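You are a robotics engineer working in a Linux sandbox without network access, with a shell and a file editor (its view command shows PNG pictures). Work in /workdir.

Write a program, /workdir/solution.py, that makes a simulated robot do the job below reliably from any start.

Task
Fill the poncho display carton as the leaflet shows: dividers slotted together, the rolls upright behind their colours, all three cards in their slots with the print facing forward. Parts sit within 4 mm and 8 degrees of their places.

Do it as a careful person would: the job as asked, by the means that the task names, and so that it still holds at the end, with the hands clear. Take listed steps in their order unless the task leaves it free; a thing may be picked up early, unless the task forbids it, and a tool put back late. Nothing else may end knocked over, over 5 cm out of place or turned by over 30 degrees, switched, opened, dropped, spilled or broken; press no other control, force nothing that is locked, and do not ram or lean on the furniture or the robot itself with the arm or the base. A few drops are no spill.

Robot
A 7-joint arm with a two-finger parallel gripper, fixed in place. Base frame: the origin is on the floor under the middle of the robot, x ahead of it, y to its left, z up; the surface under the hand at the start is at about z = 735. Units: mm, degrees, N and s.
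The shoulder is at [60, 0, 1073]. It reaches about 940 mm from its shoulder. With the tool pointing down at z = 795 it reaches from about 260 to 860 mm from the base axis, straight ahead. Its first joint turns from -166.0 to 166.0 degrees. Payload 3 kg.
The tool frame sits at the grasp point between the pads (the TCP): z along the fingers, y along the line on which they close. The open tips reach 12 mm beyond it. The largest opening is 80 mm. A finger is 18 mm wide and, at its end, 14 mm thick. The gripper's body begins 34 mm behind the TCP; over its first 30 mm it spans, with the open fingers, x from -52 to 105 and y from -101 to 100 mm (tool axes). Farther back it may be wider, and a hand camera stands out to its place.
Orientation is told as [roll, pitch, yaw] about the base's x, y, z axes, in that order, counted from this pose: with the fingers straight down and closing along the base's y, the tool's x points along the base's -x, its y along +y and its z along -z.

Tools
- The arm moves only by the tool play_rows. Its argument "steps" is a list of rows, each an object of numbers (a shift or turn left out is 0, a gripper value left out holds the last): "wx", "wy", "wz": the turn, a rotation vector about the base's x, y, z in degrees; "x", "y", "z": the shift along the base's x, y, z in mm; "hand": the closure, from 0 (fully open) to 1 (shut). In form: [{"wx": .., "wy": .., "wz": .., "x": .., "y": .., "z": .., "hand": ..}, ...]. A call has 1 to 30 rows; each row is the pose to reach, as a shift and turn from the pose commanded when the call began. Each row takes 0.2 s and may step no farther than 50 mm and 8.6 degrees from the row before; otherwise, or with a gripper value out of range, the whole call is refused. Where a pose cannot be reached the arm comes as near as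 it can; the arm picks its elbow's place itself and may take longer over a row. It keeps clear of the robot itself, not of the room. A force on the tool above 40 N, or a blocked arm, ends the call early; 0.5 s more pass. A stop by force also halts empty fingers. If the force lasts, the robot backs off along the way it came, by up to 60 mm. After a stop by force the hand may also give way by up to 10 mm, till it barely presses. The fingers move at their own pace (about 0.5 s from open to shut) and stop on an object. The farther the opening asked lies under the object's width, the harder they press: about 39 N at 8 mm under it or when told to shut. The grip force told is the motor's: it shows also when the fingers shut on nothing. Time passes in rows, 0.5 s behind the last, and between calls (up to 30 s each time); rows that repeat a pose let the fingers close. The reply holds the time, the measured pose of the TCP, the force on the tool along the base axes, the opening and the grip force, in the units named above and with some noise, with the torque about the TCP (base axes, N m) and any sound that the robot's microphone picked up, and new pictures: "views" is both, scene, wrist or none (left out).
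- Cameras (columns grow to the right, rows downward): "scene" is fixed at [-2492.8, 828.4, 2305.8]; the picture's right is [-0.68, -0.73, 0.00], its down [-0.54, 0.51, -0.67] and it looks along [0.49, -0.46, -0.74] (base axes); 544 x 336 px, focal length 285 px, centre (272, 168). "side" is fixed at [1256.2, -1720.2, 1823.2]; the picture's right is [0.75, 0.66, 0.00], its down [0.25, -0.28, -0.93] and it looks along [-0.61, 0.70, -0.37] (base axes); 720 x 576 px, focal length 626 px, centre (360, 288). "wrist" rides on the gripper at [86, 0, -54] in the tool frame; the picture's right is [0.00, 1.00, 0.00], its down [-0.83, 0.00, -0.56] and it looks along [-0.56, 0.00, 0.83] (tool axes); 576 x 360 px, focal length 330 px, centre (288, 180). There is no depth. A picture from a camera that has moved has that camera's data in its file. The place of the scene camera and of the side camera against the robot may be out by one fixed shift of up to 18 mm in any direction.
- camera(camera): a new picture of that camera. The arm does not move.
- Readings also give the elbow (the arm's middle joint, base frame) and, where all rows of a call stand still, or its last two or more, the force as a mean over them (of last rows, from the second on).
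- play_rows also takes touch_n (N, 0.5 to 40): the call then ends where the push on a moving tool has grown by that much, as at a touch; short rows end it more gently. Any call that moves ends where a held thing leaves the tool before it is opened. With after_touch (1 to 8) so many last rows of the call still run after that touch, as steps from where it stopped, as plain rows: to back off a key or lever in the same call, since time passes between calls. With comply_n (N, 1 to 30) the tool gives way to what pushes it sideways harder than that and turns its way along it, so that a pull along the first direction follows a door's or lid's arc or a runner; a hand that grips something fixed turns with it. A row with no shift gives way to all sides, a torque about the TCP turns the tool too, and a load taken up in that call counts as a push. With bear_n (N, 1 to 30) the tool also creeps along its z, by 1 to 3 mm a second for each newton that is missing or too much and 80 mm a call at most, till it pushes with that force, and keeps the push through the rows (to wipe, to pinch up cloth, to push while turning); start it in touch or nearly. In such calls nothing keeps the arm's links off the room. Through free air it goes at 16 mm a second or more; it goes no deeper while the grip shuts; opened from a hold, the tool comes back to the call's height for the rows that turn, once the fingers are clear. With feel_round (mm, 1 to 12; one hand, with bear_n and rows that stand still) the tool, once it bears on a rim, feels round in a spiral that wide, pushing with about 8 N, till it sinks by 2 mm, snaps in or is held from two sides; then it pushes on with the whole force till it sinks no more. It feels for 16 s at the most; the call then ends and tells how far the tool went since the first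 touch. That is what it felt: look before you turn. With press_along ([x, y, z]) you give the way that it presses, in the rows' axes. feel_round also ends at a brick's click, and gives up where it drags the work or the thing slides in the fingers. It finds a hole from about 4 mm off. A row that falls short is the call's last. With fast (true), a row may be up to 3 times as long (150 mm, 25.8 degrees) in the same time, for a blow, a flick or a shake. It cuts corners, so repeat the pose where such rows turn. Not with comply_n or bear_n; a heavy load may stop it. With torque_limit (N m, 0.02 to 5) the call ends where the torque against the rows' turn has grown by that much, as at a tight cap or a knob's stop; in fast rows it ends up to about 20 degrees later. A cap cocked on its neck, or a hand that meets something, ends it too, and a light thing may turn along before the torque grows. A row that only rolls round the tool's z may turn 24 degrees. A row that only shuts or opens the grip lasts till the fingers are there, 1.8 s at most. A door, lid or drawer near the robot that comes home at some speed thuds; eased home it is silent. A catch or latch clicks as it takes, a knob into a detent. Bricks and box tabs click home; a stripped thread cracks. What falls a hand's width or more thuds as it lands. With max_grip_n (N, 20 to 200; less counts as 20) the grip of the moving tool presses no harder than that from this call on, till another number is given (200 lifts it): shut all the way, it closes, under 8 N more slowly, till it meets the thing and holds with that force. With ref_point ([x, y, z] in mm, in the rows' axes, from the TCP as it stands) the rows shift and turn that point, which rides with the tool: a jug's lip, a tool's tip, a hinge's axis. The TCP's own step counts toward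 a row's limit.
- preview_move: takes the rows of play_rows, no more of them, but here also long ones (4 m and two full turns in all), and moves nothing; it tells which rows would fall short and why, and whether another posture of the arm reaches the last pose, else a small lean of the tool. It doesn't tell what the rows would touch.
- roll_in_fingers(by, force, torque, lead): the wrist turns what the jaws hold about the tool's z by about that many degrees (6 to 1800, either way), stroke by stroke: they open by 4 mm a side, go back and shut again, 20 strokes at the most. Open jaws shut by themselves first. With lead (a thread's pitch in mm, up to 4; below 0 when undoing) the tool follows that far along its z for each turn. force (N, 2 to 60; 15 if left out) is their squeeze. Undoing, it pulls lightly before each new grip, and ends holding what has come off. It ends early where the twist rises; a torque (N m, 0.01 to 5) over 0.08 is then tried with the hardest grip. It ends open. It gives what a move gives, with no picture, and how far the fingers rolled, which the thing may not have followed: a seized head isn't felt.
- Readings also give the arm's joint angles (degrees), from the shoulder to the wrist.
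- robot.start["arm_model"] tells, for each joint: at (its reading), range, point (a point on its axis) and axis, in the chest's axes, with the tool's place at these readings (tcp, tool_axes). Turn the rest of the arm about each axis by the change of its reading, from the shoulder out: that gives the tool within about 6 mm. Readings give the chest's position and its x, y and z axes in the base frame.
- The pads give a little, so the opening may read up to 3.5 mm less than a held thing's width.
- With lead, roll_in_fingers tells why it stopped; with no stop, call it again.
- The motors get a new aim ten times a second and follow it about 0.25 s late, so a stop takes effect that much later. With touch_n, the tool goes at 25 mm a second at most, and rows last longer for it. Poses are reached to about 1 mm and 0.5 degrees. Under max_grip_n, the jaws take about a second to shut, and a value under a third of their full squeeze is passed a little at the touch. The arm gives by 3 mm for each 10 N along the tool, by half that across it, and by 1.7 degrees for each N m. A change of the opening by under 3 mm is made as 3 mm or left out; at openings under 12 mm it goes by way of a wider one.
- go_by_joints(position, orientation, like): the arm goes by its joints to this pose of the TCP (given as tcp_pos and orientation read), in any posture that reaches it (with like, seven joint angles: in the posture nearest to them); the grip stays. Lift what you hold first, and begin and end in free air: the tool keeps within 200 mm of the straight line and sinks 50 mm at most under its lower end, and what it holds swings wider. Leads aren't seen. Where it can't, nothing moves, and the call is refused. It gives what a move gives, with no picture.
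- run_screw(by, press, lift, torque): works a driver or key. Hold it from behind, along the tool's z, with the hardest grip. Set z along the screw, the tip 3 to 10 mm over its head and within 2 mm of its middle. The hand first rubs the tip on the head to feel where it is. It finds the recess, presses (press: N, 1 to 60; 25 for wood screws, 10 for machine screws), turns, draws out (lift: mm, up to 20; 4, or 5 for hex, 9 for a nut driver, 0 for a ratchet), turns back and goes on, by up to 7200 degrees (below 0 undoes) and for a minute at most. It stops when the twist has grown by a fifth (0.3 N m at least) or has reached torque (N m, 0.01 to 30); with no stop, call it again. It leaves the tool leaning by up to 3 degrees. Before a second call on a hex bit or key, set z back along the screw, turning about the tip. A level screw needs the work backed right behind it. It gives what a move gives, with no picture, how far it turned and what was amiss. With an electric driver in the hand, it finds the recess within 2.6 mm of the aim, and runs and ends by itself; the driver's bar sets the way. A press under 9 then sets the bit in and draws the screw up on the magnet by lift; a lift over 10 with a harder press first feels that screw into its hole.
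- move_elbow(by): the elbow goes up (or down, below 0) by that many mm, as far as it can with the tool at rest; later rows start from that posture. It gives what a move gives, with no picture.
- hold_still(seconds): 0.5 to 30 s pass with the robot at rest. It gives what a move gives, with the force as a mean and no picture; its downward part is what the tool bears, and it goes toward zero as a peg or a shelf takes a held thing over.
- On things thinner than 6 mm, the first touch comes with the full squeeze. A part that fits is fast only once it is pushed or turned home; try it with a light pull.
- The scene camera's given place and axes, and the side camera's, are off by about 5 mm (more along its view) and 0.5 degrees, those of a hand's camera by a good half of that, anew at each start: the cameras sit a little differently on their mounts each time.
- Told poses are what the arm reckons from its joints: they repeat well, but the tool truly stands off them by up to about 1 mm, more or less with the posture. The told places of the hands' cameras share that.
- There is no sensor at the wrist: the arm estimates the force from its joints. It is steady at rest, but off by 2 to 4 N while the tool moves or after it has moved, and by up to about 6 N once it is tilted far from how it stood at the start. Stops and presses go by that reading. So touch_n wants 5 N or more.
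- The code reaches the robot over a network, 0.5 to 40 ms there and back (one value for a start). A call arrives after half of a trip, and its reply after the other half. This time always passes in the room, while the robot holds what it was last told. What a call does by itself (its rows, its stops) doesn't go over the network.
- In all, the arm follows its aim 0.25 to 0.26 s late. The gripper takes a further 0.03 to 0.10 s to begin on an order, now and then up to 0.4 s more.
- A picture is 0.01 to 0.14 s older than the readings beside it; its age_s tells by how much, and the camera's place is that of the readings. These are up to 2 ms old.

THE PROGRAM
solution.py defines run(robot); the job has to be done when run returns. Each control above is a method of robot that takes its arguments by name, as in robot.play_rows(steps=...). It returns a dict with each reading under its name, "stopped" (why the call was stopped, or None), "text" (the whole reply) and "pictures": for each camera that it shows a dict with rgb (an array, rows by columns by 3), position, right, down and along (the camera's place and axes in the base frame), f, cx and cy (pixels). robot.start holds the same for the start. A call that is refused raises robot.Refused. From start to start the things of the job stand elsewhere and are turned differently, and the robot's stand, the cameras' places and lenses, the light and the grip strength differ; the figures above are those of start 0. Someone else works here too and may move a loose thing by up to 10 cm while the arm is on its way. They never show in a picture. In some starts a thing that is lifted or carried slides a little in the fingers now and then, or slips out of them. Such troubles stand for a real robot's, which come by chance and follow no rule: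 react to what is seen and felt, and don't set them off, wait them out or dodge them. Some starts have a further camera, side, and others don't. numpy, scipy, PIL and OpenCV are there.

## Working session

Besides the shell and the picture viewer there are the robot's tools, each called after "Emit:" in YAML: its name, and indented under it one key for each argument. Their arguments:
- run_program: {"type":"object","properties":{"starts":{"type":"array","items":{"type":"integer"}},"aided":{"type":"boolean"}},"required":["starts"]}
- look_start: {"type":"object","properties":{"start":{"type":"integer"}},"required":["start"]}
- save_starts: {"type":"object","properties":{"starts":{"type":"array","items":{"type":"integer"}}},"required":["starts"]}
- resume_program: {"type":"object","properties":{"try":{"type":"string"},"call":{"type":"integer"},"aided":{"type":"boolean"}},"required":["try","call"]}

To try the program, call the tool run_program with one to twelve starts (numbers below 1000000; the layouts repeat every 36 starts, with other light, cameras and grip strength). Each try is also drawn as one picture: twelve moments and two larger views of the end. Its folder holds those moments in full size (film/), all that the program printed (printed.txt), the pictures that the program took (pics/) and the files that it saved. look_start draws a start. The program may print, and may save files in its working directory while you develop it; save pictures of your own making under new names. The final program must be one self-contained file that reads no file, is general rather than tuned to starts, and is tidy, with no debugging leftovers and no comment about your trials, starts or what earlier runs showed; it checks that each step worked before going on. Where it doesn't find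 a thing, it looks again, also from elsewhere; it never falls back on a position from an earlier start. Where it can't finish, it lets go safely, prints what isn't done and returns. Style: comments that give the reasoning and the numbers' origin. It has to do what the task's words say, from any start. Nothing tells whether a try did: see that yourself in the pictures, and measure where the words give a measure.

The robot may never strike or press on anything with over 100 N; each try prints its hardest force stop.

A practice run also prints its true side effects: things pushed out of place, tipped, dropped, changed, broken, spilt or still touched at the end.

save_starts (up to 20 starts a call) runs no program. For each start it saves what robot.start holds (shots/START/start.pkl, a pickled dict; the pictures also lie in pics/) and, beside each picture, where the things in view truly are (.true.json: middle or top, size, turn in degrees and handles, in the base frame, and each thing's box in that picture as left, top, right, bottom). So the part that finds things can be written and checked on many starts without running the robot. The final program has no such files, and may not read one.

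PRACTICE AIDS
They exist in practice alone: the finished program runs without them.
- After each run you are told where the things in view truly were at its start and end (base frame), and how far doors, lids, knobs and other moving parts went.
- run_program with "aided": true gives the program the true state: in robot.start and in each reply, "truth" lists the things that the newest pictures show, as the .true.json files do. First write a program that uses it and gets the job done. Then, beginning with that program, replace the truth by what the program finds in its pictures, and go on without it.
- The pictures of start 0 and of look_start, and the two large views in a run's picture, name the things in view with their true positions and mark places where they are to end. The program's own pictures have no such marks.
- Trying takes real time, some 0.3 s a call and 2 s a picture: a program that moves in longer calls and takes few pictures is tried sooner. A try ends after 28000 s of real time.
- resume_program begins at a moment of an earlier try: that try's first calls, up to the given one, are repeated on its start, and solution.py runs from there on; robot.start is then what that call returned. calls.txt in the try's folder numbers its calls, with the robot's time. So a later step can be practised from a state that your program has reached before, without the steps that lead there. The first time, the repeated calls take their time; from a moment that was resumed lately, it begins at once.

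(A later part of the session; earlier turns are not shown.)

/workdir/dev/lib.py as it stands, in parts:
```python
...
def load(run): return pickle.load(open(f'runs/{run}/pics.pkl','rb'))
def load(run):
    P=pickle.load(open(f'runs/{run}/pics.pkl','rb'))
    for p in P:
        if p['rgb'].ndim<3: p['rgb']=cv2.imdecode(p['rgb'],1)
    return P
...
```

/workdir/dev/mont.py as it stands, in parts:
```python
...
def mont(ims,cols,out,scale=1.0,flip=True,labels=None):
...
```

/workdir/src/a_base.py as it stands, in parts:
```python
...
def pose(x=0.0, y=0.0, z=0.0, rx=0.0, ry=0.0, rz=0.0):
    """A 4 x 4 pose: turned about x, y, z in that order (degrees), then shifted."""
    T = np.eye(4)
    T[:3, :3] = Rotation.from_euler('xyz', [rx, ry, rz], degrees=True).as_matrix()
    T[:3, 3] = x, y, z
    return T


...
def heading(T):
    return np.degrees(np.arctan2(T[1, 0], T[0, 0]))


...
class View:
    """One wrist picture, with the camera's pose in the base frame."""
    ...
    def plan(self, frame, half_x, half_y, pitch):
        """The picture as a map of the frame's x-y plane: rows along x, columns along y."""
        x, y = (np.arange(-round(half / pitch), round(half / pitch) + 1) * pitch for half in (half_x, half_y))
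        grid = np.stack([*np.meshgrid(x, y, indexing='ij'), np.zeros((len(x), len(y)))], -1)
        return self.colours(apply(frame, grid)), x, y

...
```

```bash
cd /workdir; cat dev/m.py dev/lib.py dev/sum.py dev/resc.py; cat runs/020_start126/printed.txt | tail -30
```

```text
import sys; sys.path.insert(0,'dev')
from lib import *
# usage: m.py cols scale run:i,j,a-b [run:...]
ims=[];lab=[]
for a in sys.argv[3:]:
    run,idx=a.split(':'); P=load(run); I=[]
    for x in idx.split(','):
        I+=list(range(int(x.split('-')[0]),int(x.split('-')[1])+1)) if '-' in x[1:] else [int(x)]
    for i in I:
        if i<len(P): ims.append(P[i]['rgb']); lab.append(f"{run.split('start')[1]}/{i} {P[i]['name']}")
mont(ims,int(sys.argv[1]),'/tmp/m.png',float(sys.argv[2]),labels=lab)
import sys,pickle,json,time,glob; sys.path.insert(0,'src'); sys.path.insert(0,'dev')
import numpy as np,cv2
from mont import mont
np.set_printoptions(precision=2,suppress=True,linewidth=170)
def load(run): return pickle.load(open(f'runs/{run}/pics.pkl','rb'))
def load(run):
    P=pickle.load(open(f'runs/{run}/pics.pkl','rb'))
    for p in P:
        if p['rgb'].ndim<3: p['rgb']=cv2.imdecode(p['rgb'],1)
    return P
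def mat_of(run):
    import re
    for l in open(f'runs/{run}/log.txt'):
        if l.startswith('## MAT'): return np.array(eval(l[7:])).reshape(4,4)
import sys,re,glob
# short summary of runs
for d in [x for a in sys.argv[1:] for x in sorted(glob.glob(f'/workdir/runs/{a}*'),key=lambda x:int(x.split('start')[1]))]:
    try: L=open(d+'/log.txt').read().split('\n')
    except Exception: print(d,'no log'); continue
    out=[]; last=''; lastw=None
    for l in L:
        if l.startswith('## '):
            w=l[3:].split()
            num=[float(x) for x in re.findall(r'-?\d+\.?\d*',l)]
            if w[0]=='cal':
                if num[0]<8 or num[1]>0.3: out.append(f'cal{w[1]}/{w[2]}')
            elif w[0]=='track':
                if num[0]<8 or max(map(abs,num[1:3]))>3: out.append(f'track({num[0]:.0f},{num[1]},{num[2]})')
            elif w[0]=='seated':
                nm=w[1][:3] if 'card' in w[1] else w[1][0]+w[1].split('_')[1][0]
                if 'card' in w[1] or abs(num[2])>1.5: out.append(f"{nm}:{num[2]:.0f}"+(f'@{num[0]}' if num[0] else '')+(f'({num[3]:.1f},{num[4]:.1f})' if 'False' in l else ''))
            elif w[0]=='placed':
                if abs(num[0])>2: out.append(f'{w[1]}:{num[0]:.0f}')
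            elif w[0]=='pressed': out.append(f'p{num[0]:.1f}')
            elif w[0]=='grip':
                if num[0] or num[3]: out.append(f'g{num[0]:.0f}/{num[1]:.0f}/{num[3]:.0f}/{num[4]:.0f}')
            elif w[0]=='roll':
                if num[0]: out.append(f'lean{num[0]:.0f}')
            elif w[0]=='sheet':
                if num[-1]<0.33 or abs(num[1])>1.5: out.append(f'sheet({w[1]},{num[0]},{num[1]},{num[-1]})')
            elif w[0]=='rolls':
                if num[0]+num[1]!=12: out.append(l[3:])
            elif w[0]=='rack':
                if num[-1]<0.33: out.append(l[3:])
            elif w[0]=='cells':
                if num[0]!=12: out.append(l[3:])
            elif w[0]=='spot': pass
            elif w[0]=='MISSED': out.append(f'X[{last}]')
            elif w[0]=='levelled': out.append(f'L{num[0]:.1f}')
            else: out.append(f'[{last}] '+l[3:90])
        elif re.match(r'\d+ t=',l):
            last=l.split()[0]
            g=float(re.search(r' g=(\S+)',l)[1]); wd=float(re.search(r' w=(\S+)',l)[1])
            if g<8 and (1<wd<5 or 40<wd<47) and 'set_jaws' not in l and 'take_sheet/go' not in l and lastg>8: out.append(f"[{last} soft z={re.search(r'p=.(.*?)]',l)[1].split()[2]}]")
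            lastg=g
            if 'STOP' in l and 'touch' not in l.split('STOP')[1]: out.append(f"[{last} {l.split()[2].split('/',1)[-1]} {re.search(r'p=.*?]',l)[0]} w={wd} {l.split('STOP: ')[1][:45]}]")
            elif '|' in l: out.append(f"[{last} {l.split('|',1)[1][:80]}]")
        elif l and not l.startswith(' '): out.append(l[:150])
    print(d.split('/')[-1],last,' '.join(out))
import sys,time; sys.path.insert(0,'dev')
from lib import *
exec(''.join(open('src/'+f).read() for f in ('a_base.py','b_find.py','b2_fallen.py','c_job.py','d_mend.py')))
def log(*a): print('   ',*[round(x,1) if isinstance(x,float) else x for x in a])
ALL=DIVIDERS+CARDS
cases=[(111,0,(-115,177.5,36),(0.03,-1,-0.08),(0.99,0.05,-0.16)),(112,4,(-46.3,45.1,64.5),(0.91,0.42,0),(0,0,1)),(115,2,(-59.3,91.7,64.5),(.78,.62,0),(0,0,1)),
(119,3,(-32,130.9,51),(-.58,-.62,.53),(.01,-.66,-.75)),(100,3,(-22.2,278,40),(0,1,0),(1,0,0.01)),(101,1,(-47.8,58.8,72.6),(.02,.91,.4),(1,.01,-.06)),(103,2,(-74.3,145.5,56.3),(.61,.69,.39),(.75,-.66,0)),
(112,5,(115.3,277,28.7),(.06,1,0),(.64,-.03,.77)),(113,5,(93.8,275.4,42),(0,1,0),(.68,0,.74)),(115,5,(-65.9,215.6,46),(.9,.31,.3),(-.33,.03,.94)),(116,5,(55,198.5,81.7),(-.3,-.85,.43),(.85,-.04,.52)),(118,5,(72.4,208.4,72.9),(.04,-.98,.19),(.99,.06,.14)),(104,5,(74,273.8,57.8),(0,1,0),(.73,0,.68)),
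(117,1,(-141,273.4,13.5),(0,1,0),(0,0,1)),(113,4,(-88,144,1.5),(.97,.22,0),(0,0,1))]
for n,(s,k,c,y,x) in enumerate(cases):
    if len(sys.argv)>1 and str(n) not in sys.argv: continue
    M=mat_of(f'019_start{s}' if s>109 else f'015_start{s}')
    J=Job.__new__(Job); J.mat=J.carton=M; J.rolls=[];J.fallen=[]; J.done=[o.name for o in ALL[:k]]+([c.name for c in CELLS] if k>4 else [])
    x=unit(x); y=unit(np.array(y)-x*(x@y)); z=np.cross(x,y)
    if z[2]<0: y,z=-y,-z
    T=pose(*c); T[:3,:3]=np.c_[x,y,z]; sheet=ALL[k]
    for over in (0,180):
        t=time.time(); print(n,s,sheet.name,over,np.hypot(*M[:2,3]).round())
        try:
            st,g=J.plan_rescue(sheet,M@T@pose(rx=over)@pose(z=-sheet.height/2)); sp=J.free_spot(edge_of(sheet,0),g,3,sheet); print('    spot',(inverse(M)@sp)[:2,3],round(heading(inverse(M)@sp)),round(time.time()-t))
        except Trouble as e: print('   ',e,round(time.time()-t))
        if abs(x[2])<.6 or k>4: break
on the tool passed its limit at 40 N (the readings are from after the stop); the commanded pose is now the measured one
```

```bash
cd /workdir; cat dev/x_exp3.py dev/x_exp4.py; grep -h "^##" runs/018_start100/log.txt | tail -20; grep -l "MOVED\|been moved" runs/*/log.txt
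```

```text
def views_round(self, place):
    self.arm.set_jaws(80)
    views = []
    for yaw, pitch in ((-80, 0), (0, 0), (0, 30), (90, 0), (180, 0)):
        tool = next((T for T in (self.at_travel_height(looking_at(place, heading(self.mat) + yaw + d, 380, pitch)) for d in (0, -20, 20, -40, 40)) if reachable(T)), None)
        if tool is not None:
            self.go(tool); views.append(self.arm.look())
    return views


def locate(self, sheet, place, half):
    views = views_round(self, place)
    rng = np.random.default_rng(0)
    g = scatter(rng, np.r_[place[:2], self.mat[2, 3]], half, np.array([sheet.length, sheet.height]), 60000)
    G, S = climb(sheet_score(views, sheet, np.array([apply(self.mat @ o.stand, (0, 0, 28)) for o in DIVIDERS if o is not sheet])), g, rng)
    A = axes_of(G[:1])[0]
    T = pose(*G[0, :3]); T[:3, :3] = np.c_[A[2], A[0], A[1]]
    if T[2, 0] < 0: T = T @ pose(rz=180)
    if T[:3, 2] @ self.mat[:3, 0] > 0: T = T @ pose(rx=180)
    log('LOC', apply(inverse(self.mat), G[0, :3]), G[0, 3:] - [0, 0, heading(self.mat)], S[0])
    return T @ pose(z=-sheet.height / 2)


def do(self):
    arm = self.arm
    self.calibrate(); self.find_mat()
    log('MAT', list(map(float, self.mat.ravel())))
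    M = self.mat
    rails = heading(M) > 20
    if rails:
        for part in DIVIDERS[:2]:
            self.fit(part); self.done.append(part.name)
    sheet = DIVIDERS[2]
    grip, side = self.take_sheet(sheet, self.see_sheet(sheet, M @ sheet.stand, 25))
    at = M @ (pose(-116, 265, 12) if rails else pose(-144, 20))
    w = 1 if rails else -1
    self.go(raised(at @ grip, 30)); arm.move(raised(at @ grip, -12), step=3, touch_n=9)
    arm.set_jaws(14)
    arm.move(at @ pose(z=8) @ grip, at @ pose(22 * w, 0, 12) @ grip, at @ pose(30 * w, 0, 40) @ grip, step=4)
    place = apply(at, (28 * w, 0, 0))
    for alpha, extra in (((30, 4), (35, 3), (40, 3), (45, 2)) if rails else ((25, 3), (30, 3), (35, 2))):
        foot = locate(self, sheet, place, 30)
        mid = foot @ pose(z=sheet.height / 2)
        place = mid[:3, 3]
        level = M[2, 3] + 12 * rails
        yaw = np.degrees(np.arctan2(-foot[1, 2], -foot[0, 2]))
        span = sheet.length
        u = apply(inverse(M), place)[0]
        off = min((-133.5 + 43.1 * k - u for k in range(4)), key=abs) if rails else -197 - u
        F = pose(place[0], place[1], level + 1.5, rz=yaw - 90) @ pose(span / 2, off) @ pose(ry=-90)
        psi = 90 - alpha
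        def hand(phi, psi, bite, opening):
            return F @ pose(ry=phi) @ pose(-1.5, 0, span, ry=psi - phi) @ pose(x=opening / 2, z=12 - bite) @ pose(rz=90) @ DOWN
        out = F[:3, 2]
        sa, ca = np.sin(np.radians(alpha)), np.cos(np.radians(alpha))
        bite = (11 + rails - 14 * sa) / ca
        back = pose(*(5 * out)) @ hand(0, psi, bite, 80)
        self.go(raised(back, 25))
        arm.move(raised(back, 10)); arm.move(raised(back, -4), step=2, touch_n=6)
        dz = np.clip((arm.tool - back)[2, 3] + 0.8, 0, 1)
        log('TRY', alpha, extra, off, bite, (arm.tool - back)[2, 3], apply(inverse(M), apply(back, (50, 0, 0))), arm.reply['joint angles'])
        arm.move(raised(back, dz), raised(pose(*(-1.5 * out)) @ hand(0, psi, bite, 80), dz), step=3)
        top = np.degrees(np.arcsin(25 / span))
        arc = [raised(pose(*(-(1.5 + extra * f) * out)) @ hand(top * f, psi + (42 - psi) * f, bite, 80), dz) for f in np.linspace(0.1, 1, 10)]
        arm.move(*arc, step=4); arm.look()
        arm.move(*arc[::-1], pose(*(10 * out)) @ arc[0], step=6)
        arm.move(raised(arm.aim, 40))
Job.do = do


def views_round(self, place):
    self.arm.set_jaws(80)
    views = []
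    for yaw, pitch in ((-80, 0), (0, 0), (0, 30), (90, 0), (180, 0)):
        tool = next((T for T in (self.at_travel_height(looking_at(place, heading(self.mat) + yaw + d, 380, pitch)) for d in (0, -20, 20, -40, 40)) if reachable(T)), None)
        if tool is not None:
            self.go(tool); views.append(self.arm.look())
    return views


def do(self):
    rng = np.random.default_rng(int(self.arm.robot.start['pictures']['wrist']['rgb'].sum()))
    self.calibrate(); self.find_mat(); self.survey_rolls()
    log('MAT', list(map(float, self.mat.ravel())))
    k = rng.integers(5)
    for part in DIVIDERS[:k]:
        self.fit(part); self.done.append(part.name)
    for sheet in (DIVIDERS[k], CARDS[0], CARDS[1 + rng.integers(2)]):
        foot = self.see_sheet(sheet, self.mat @ sheet.stand, 25)
        if foot is None: continue
        grip, side = self.take_sheet(sheet, foot)
        log('DROPPING', sheet.name)
        place = drop(self, rng.uniform(0.7, 5), wrap(side + heading(sheet.seat), 45))
        self.let_go(22)
        u, v, _ = apply(inverse(self.mat), place)
        views_round(self, apply(self.mat, (np.clip(u, -80, 40), v, 20)))
Job.do = do
## rack [-0.05 -0.01  0.  ] 0.48
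## MAT [0.7079449226213144, -0.7062676451138767, 0.0, 400.0704805848585, 0.7062676451138767, 0.7079449226213144, 0.0, 399.7861376768334, 0.0, 0.0, 0.9999999999999998, 746.9668841559493, 0.0, 0.0, 0.0, 1.0]
## sheet back_long_divider [-0.08 -0.22  0.  ] 0.57
## grip back long divider 0 90 0.00 0 20
## track 20 [ 0.18 -0.18] 0.01
## seated back_long_divider 0.00 -6 True -0.00 [ 0.12 -0.34  0.  ]
## sheet front_long_divider [-0.63  0.07  0.  ] 0.55
## grip front long divider 0 90 0.00 0 20
## track 20 [ 0.25 -0.43] -0.24
## seated front_long_divider 0.00 -6 True -0.20 [-0.18 -1.25 -0.2 ]
## sheet left_short_divider [-0.39 -0.09  0.  ] 0.59
## grip left short divider 0 90 0.00 0 20
## LOC [-84.39 265.25  12.29] [ 2.03  0.1  90.42] 0.56
## TRY 30 4 -6.01 5.77 -0.86 [-140.77  315.31   37.39] [107.6, 41.0, -18.7, 105.8, -10.1, 57.0, 52.6]
## LOC [-85.86 259.    13.94] [  1.2    0.26 270.75] 0.55
## TRY 35 3 -4.54 4.85 -0.57 [-141.09  311.63   40.8 ] [106.1, 42.2, -16.4, 102.8, -14.4, 62.9, 55.2]
## LOC [-83.23 251.26  13.59] [ -1.98   1.17 271.15] 0.54
## TRY 40 3 -7.17 3.92 -0.87 [-141.56  306.62   43.9 ] [111.3, 44.6, -21.6, 100.7, -12.7, 67.2, 53.5]
## LOC [-83.05 244.95  12.3 ] [ -1.78   0.01 271.52] 0.54
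## TRY 45 2 -7.35 2.97 -0.74 [-141.97  303.51   46.67] [107.0, 45.6, -15.9, 97.4, -19.2, 73.4, 57.0]
runs/013_start16/log.txt
runs/013_start7/log.txt
```

```bash
cd /workdir; python3 dev/m.py 4 0.7 018_start100:10-29; ls shots | head -50; cat shots/5/pics/*wrist.true.json 2>/dev/null | head -40
```

```text
0
1
10
11
12
13
14
15
16
17
18
19
2
20
21
22
23
24
25
26
27
28
29
3
30
31
32
33
34
35
36
37
4
5
6
7
72
73
8
9
{"time_s": 0.0, "things": [{"name": "long divider", "centre": [166.0, 555.0, 774.0], "size": [221.0, 3.0, 56.0], "yaw": -45.0, "tilt": 0, "foot_top_z": [746.0, 802.0], "box": [239, 7, 397, 163]}, {"name": "long divider", "centre": [197.0, 585.0, 774.0], "size": [221.0, 3.0, 56.0], "yaw": -45.0, "tilt": 0, "foot_top_z": [746.0, 802.0], "box": [266, 38, 423, 184]}, {"name": "short divider", "centre": [227.0, 616.0, 774.0], "size": [154.0, 3.0, 56.0], "yaw": -45.0, "tilt": 0, "foot_top_z": [746.0, 802.0], "box": [307, 87, 418, 188]}, {"name": "short divider", "centre": [257.0, 646.0, 774.0], "size": [154.0, 3.0, 56.0], "yaw": -45.0, "tilt": 0, "foot_top_z": [746.0, 802.0], "box": [328, 111, 439, 208]}, {"name": "short divider", "centre": [288.0, 677.0, 774.0], "size": [154.0, 3.0, 56.0], "yaw": -45.0, "tilt": 0, "foot_top_z": [746.0, 802.0], "box": [347, 133, 458, 225]}, {"name": "yellow poncho roll", "centre": [619.0, 119.0, 796.0], "size": [46.0, 46.0, 100.0], "yaw": -36.0, "tilt": 0, "foot_top_z": [746.0, 846.0], "box": [45, 304, 80, 338]}, {"name": "yellow poncho roll", "centre": [677.0, 293.0, 796.0], "size": [46.0, 46.0, 100.0], "yaw": -51.0, "tilt": 0, "foot_top_z": [746.0, 846.0], "box": [148, 322, 178, 360]}, {"name": "yellow poncho roll", "centre": [484.0, 244.0, 796.0], "size": [46.0, 46.0, 100.0], "yaw": -151.0, "tilt": 0, "foot_top_z": [746.0, 846.0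], "box": [81, 256, 132, 310]}, {"name": "red poncho roll", "centre": [677.0, 177.0, 796.0], "size": [46.0, 46.0, 100.0], "yaw": -35.0, "tilt": 0, "foot_top_z": [746.0, 846.0]}, {"name": "red poncho roll", "centre": [735.0, 351.0, 796.0], "size": [46.0, 46.0, 100.0], "yaw": -50.0, "tilt": 0, "foot_top_z": [746.0, 846.0], "box": [195, 338, 213, 360]}, {"name": "red poncho roll", "centre": [561.0, 293.0, 796.0], "size": [46.0, 46.0, 100.0], "yaw": -69.0, "tilt": 0, "foot_top_z": [746.0, 846.0]}, {"name": "blue poncho roll", "centre": [735.0, 235.0, 796.0], "size": [46.0, 46.0, 100.0], "yaw": -34.0, "tilt": 0, "foot_top_z": [746.0, 846.0], "box": [132, 345, 153, 360]}, {"name": "blue poncho roll", "centre": [571.0, 182.0, 796.0], "size": [46.0, 46.0, 100.0], "yaw": 123.0, "tilt": 0, "foot_top_z": [746.0, 846.0]}, {"name": "blue poncho roll", "centre": [619.0, 351.0, 796.0], "size": [46.0, 46.0, 100.0], "yaw": -68.0, "tilt": 0, "foot_top_z": [746.0, 846.0], "box": [170, 311, 204, 360]}, {"name": "green poncho roll", "centre": [793.0, 293.0, 796.0], "size": [46.0, 46.0, 100.0], "yaw": -33.0, "tilt": 0, "foot_top_z": [746.0, 846.0]}, {"name": "green poncho roll", "centre": [619.0, 235.0, 796.0], "size": [46.0, 46.0, 100.0], "yaw": -52.0, "tilt": 0, "foot_top_z": [746.0, 846.0], "box": [119, 346, 135, 360]}]}
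```

View /tmp/m.png

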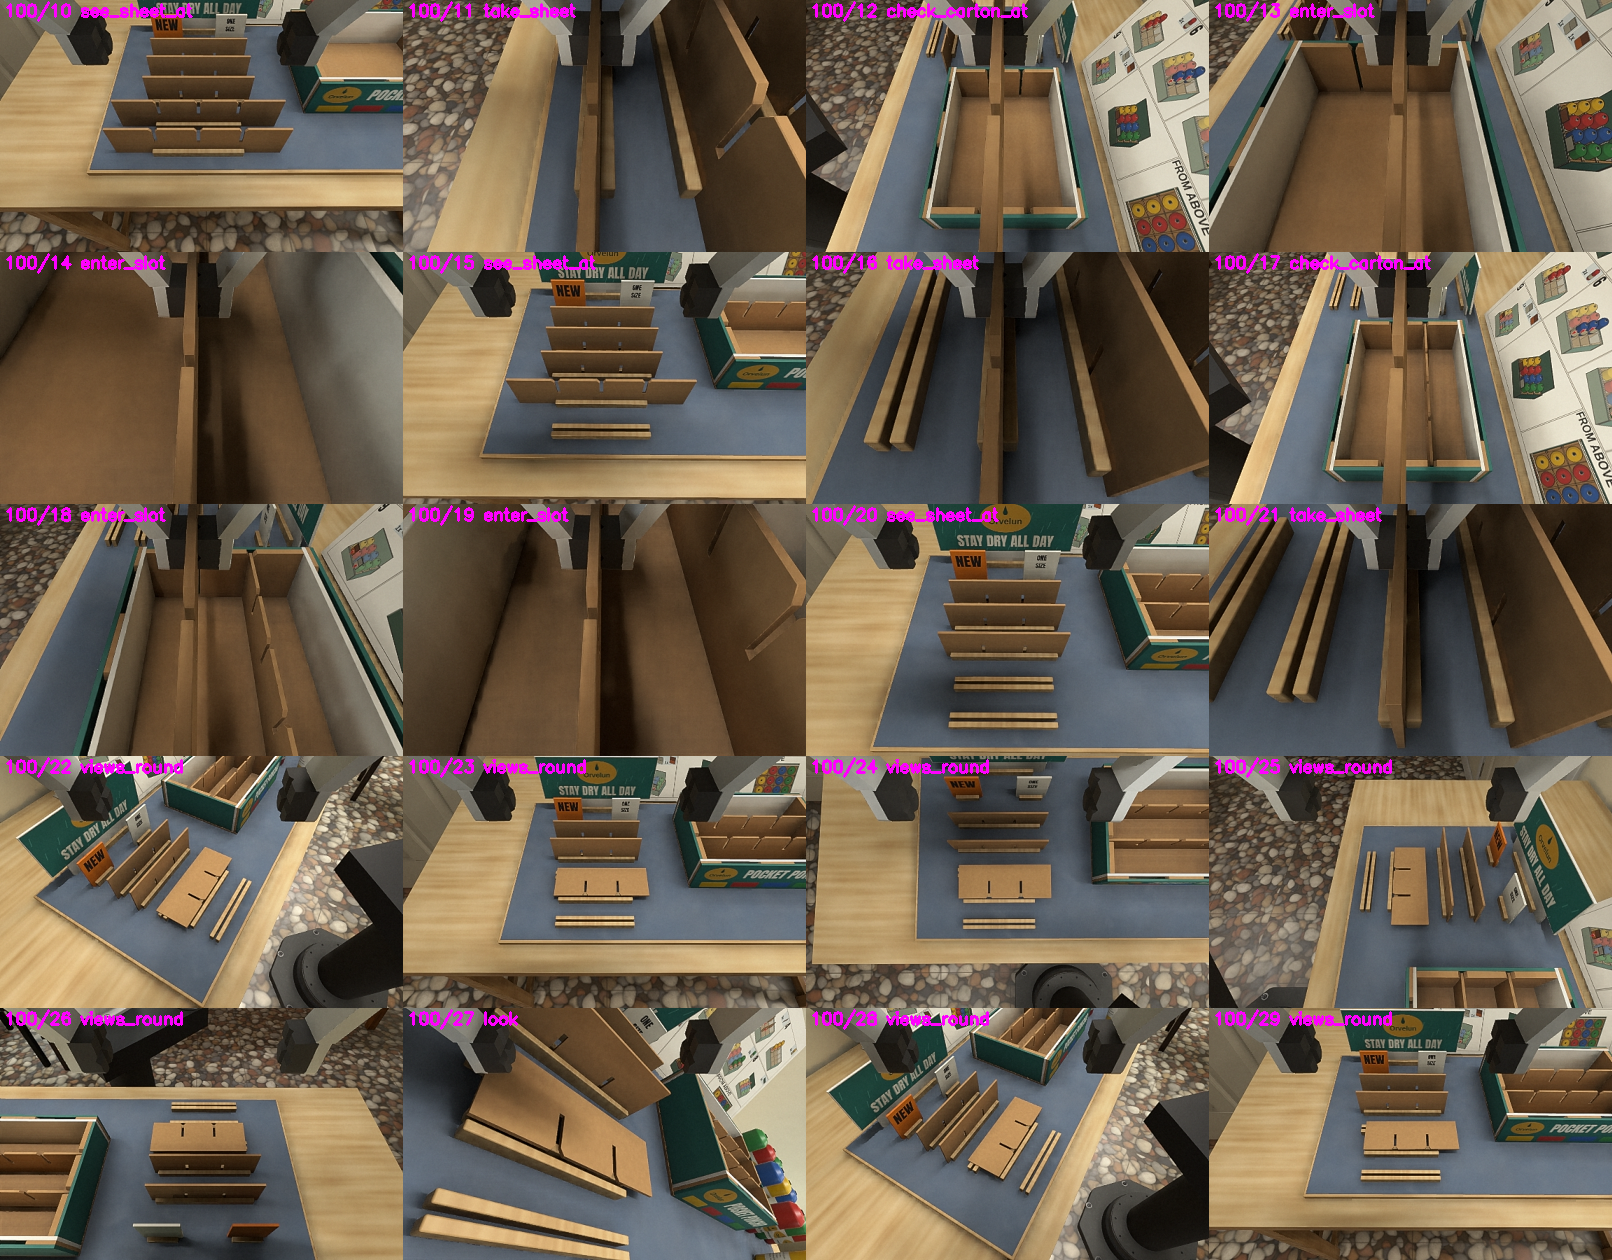

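```bash
cd /workdir; for r in 017_start100 017_start104 017_start106 018_start104; do echo $r; grep -h "^## \(LOC\|TRY\)" runs/$r/log.txt; done; grep -n -B12 -A3 "MOVED\|been moved" runs/013_start16/log.txt runs/013_start7/log.txt | cut -c1-220 | grep "##"
```

```text
017_start100
## LOC [-84.01 289.58  12.86] [ 1.37  0.06 90.41] 0.56
## TRY end 10 4 -6.39 0
## LOC [-83.99 293.6   13.09] [ 1.26 -0.27 90.45] 0.56
## TRY end 15 4 -6.41 0
## LOC [-83.98 298.42  12.7 ] [ -1.83   0.5  270.35] 0.57
## TRY end 20 3 -6.42 0
## LOC [-84.04 302.74  13.14] [ 1.5  -0.31 90.54] 0.56
## TRY end 25 3 -6.36 0
017_start104
## LOC [-138.72   19.04    0.69] [ 2.91 -0.7  90.83] 0.41
017_start106
## LOC [-138.51   21.72    1.68] [ -1.6   -0.47 269.99] 0.40
018_start104
## LOC [-174.68   20.66    0.26] [  0.62  -0.39 269.96] 0.47
## TRY 25 3 -22.32 5.61 -0.66 [-246.97   69.15   22.7 ] [22.5, 17.2, -15.6, 152.9, -56.9, 24.2, 62.4]
## LOC [-173.11   15.5     0.35] [  0.4   -0.03 271.55] 0.48
## TRY 30 3 -23.89 4.62 -0.76 [-248.36   64.52   26.39] [34.8, 18.0, -24.9, 152.9, -56.4, 26.8, 63.1]
## LOC [-172.54   10.27    0.26] [-0.58  0.29 92.26] 0.49
## TRY 35 2 -24.46 3.63 -0.67 [-249.08   61.33   29.8 ] [30.4, 17.6, -18.6, 151.8, -60.4, 33.6, 67.2]
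runs/013_start16/log.txt-414-## track 14 [0.08 0.55] 0.00
runs/013_start16/log.txt-418-## placed green True 0.21
runs/013_start16/log.txt:426:## ROLL MOVED green [879.82 293.87 746.19]
runs/013_start16/log.txt:427:## TROUBLE green roll the green roll has been moved
runs/013_start16/log.txt-434-## rolls 1 filled 11
runs/013_start16/log.txt:439:## ROLL MOVED green [879.82 293.7  746.19]
runs/013_start16/log.txt:440:## TROUBLE green roll the green roll has been moved
runs/013_start16/log.txt-447-## rolls 1 filled 11
runs/013_start16/log.txt:452:## ROLL MOVED green [880.4  293.94 746.19]
runs/013_start16/log.txt:453:## TROUBLE green roll the green roll has been moved
runs/013_start7/log.txt-371-## track 14 [-0.17  0.13] -0.02
runs/013_start7/log.txt-375-## placed green True -0.25
runs/013_start7/log.txt:383:## ROLL MOVED green [840.61 338.11 746.35]
runs/013_start7/log.txt:384:## TROUBLE green roll the green roll has been moved
runs/013_start7/log.txt-391-## rolls 1 filled 11
runs/013_start7/log.txt:396:## ROLL MOVED green [840.29 338.23 746.35]
runs/013_start7/log.txt:397:## TROUBLE green roll the green roll has been moved
runs/013_start7/log.txt-404-## rolls 1 filled 11
runs/013_start7/log.txt:409:## ROLL MOVED green [840.27 338.47 746.35]
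runs/013_start7/log.txt:410:## TROUBLE green roll the green roll has been moved
```

```bash
cd /workdir; cat > dev/edge.py <<'E'
import sys; sys.path.insert(0,'dev')
from lib import *
exec(open('src/a_base.py').read())
ims=[];lab=[]
for d in sorted(glob.glob('runs/014*')+glob.glob('runs/019*')+glob.glob('runs/020*')):
    run=d.split('/')[1]; P=load(run)
    p=next(p for p in P if 'find_mat' in p['who'])
    V=View(p,p['tool'],p['mount']); M=p['bench']
    col,x,y=V.plan(M@pose(-215,275,-11),60,200,1.0)
    ims.append(np.nan_to_num(col[::-1,::-1]).astype(np.uint8).copy()); 
    cv2.line(ims[-1],(0,70),(30,70),(255,0,0),1); cv2.line(ims[-1],(370,70),(400,70),(255,0,0),1)
    lab.append(run[9:]+f' r={np.hypot(*M[:2,3]):.0f} h={heading(M):.0f}')
mont(ims,4,'/tmp/m.png',1.0,labels=lab)
E
python3 dev/edge.py; cat dev/moved.py; cat dev/mont.py
```

```text
import sys; sys.path.insert(0,'dev')
from lib import *
# things that stand on the mat at a place where none of their kind stood at the start
for d in [x for a in sys.argv[1:] for x in sorted(glob.glob(f'runs/{a}*'),key=lambda x:int(x.split('start')[1]))]:
    run=d.split('/')[-1]; P=pickle.load(open(d+'/pics.pkl','rb')); known=[]; out=[]
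    n=int(run.split('start')[1]); 
    for f in glob.glob(f'shots/{n%36}/pics/*.true.json'):
        known+=[(x['name'],np.array(x['centre'])) for x in json.load(open(f))['things']]
    for i,p in enumerate(P):
        for x in p.get('truth') or []:
            c=np.array(x['centre']); k=x['name']
            if c[2]<(799 if 'roll' in k else 777) and np.linalg.norm(c-p['tool'][:3,3])>60 and not any(a==k and np.linalg.norm(b-c)<5 for a,b in known):
                out.append(f"{i}:{k[:6]} {c} d={min(np.linalg.norm(b-c) for a,b in known if a==k):.0f}"); known.append((k,c))
    print(run,out[:6])
import sys,pickle,cv2,numpy as np
def mont(ims,cols,out,scale=1.0,flip=True,labels=None):
    L=[]
    for i,im in enumerate(ims):
        im=np.ascontiguousarray(im[::-1,::-1,::-1] if flip else im[:,:,::-1])
        if scale!=1: im=cv2.resize(im,None,fx=scale,fy=scale,interpolation=cv2.INTER_CUBIC)
        if labels: cv2.putText(im,str(labels[i]),(4,16),0,0.55,(255,0,255),2)
        L.append(im)
    while len(L)%cols: L.append(np.zeros_like(L[0]))
    cv2.imwrite(out,np.vstack([np.hstack(L[i:i+cols]) for i in range(0,len(L),cols)]))
if __name__=='__main__':
    P=pickle.load(open(sys.argv[1]+'/pics.pkl','rb'))
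    idx=[int(x) for x in sys.argv[2].split(',')]
    mont([P[i]['rgb'] for i in idx],int(sys.argv[3]),sys.argv[5] if len(sys.argv)>5 else '/tmp/m.png',float(sys.argv[4]),labels=[f"{i} {P[i].get('name','')}" for i in idx])
```

View /tmp/m.png

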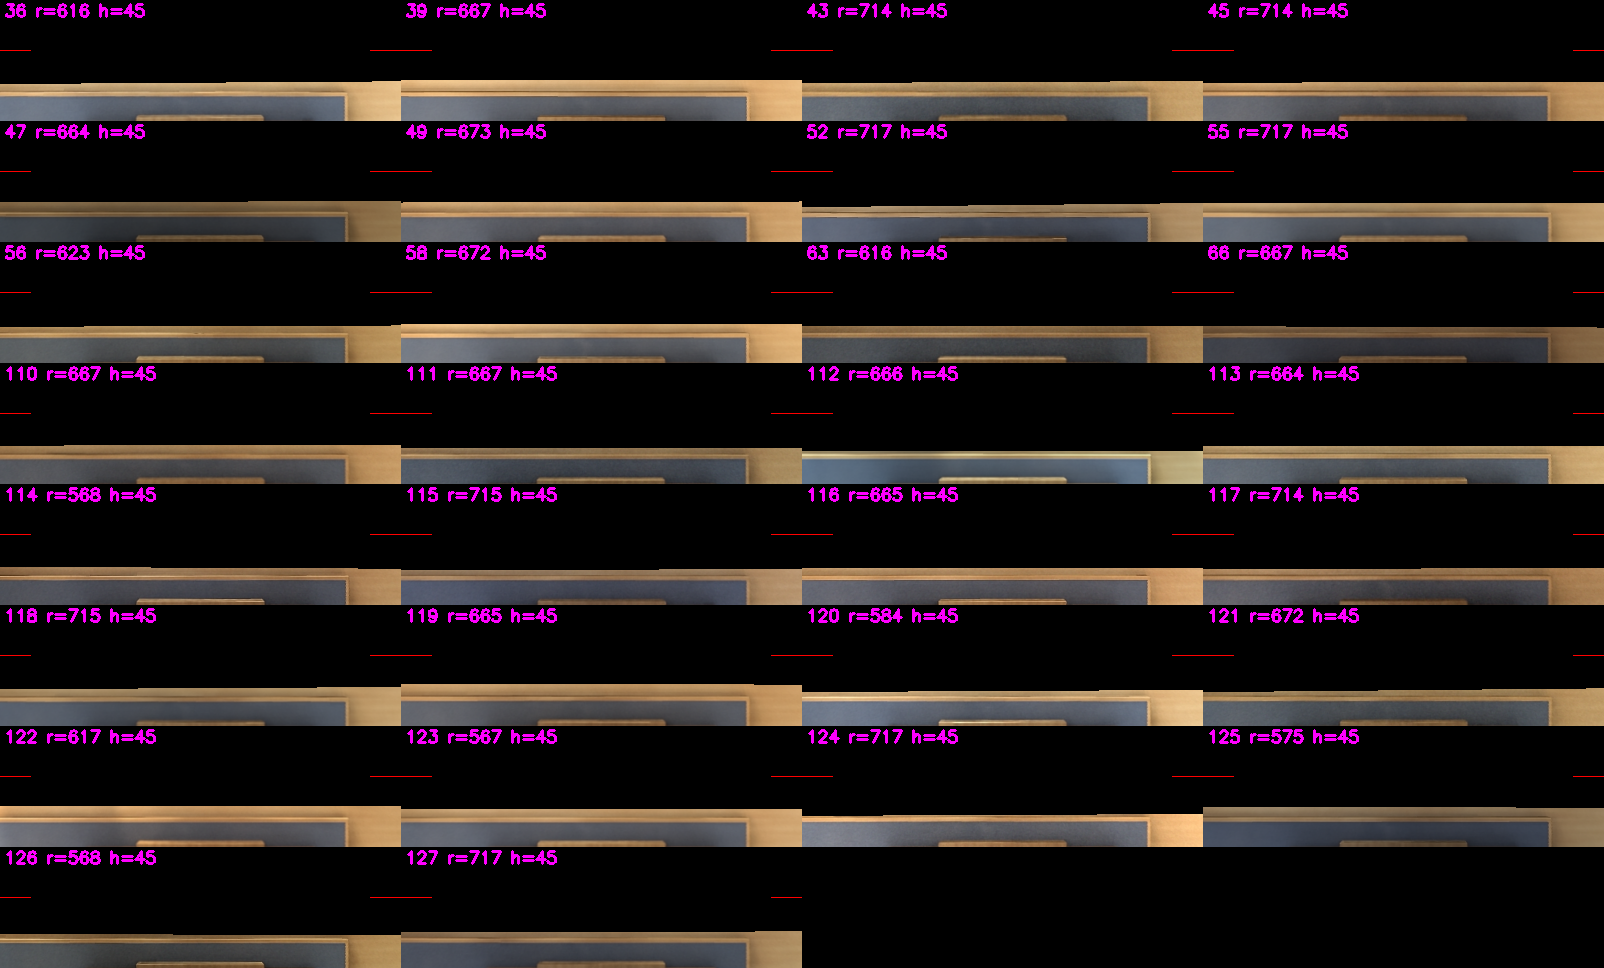

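```bash
cd /workdir; sed -i "s/'find_mat' in p\['who'\]/'see_sheet' in p['who']/" dev/edge.py; python3 dev/edge.py; python3 dev/moved.py 014 2>&1 | cut -c1-250
```

```text
014_start36 []
014_start39 []
014_start43 ['70:green  [529. 279. 796.] d=126']
014_start45 ['53:red po [529. 279. 796.] d=84', '73:green  [529. 279. 796.] d=126']
014_start47 []
014_start49 []
014_start52 ['54:red po [563. 245. 796.] d=84', '76:green  [563. 244. 796.] d=127']
014_start55 ['28:short  [274. 665. 759.] d=54']
014_start56 ['66:green  [477. 332. 769.] d=77']
014_start58 []
014_start63 ['35:short  [188. 648. 759.] d=15']
014_start66 []
```

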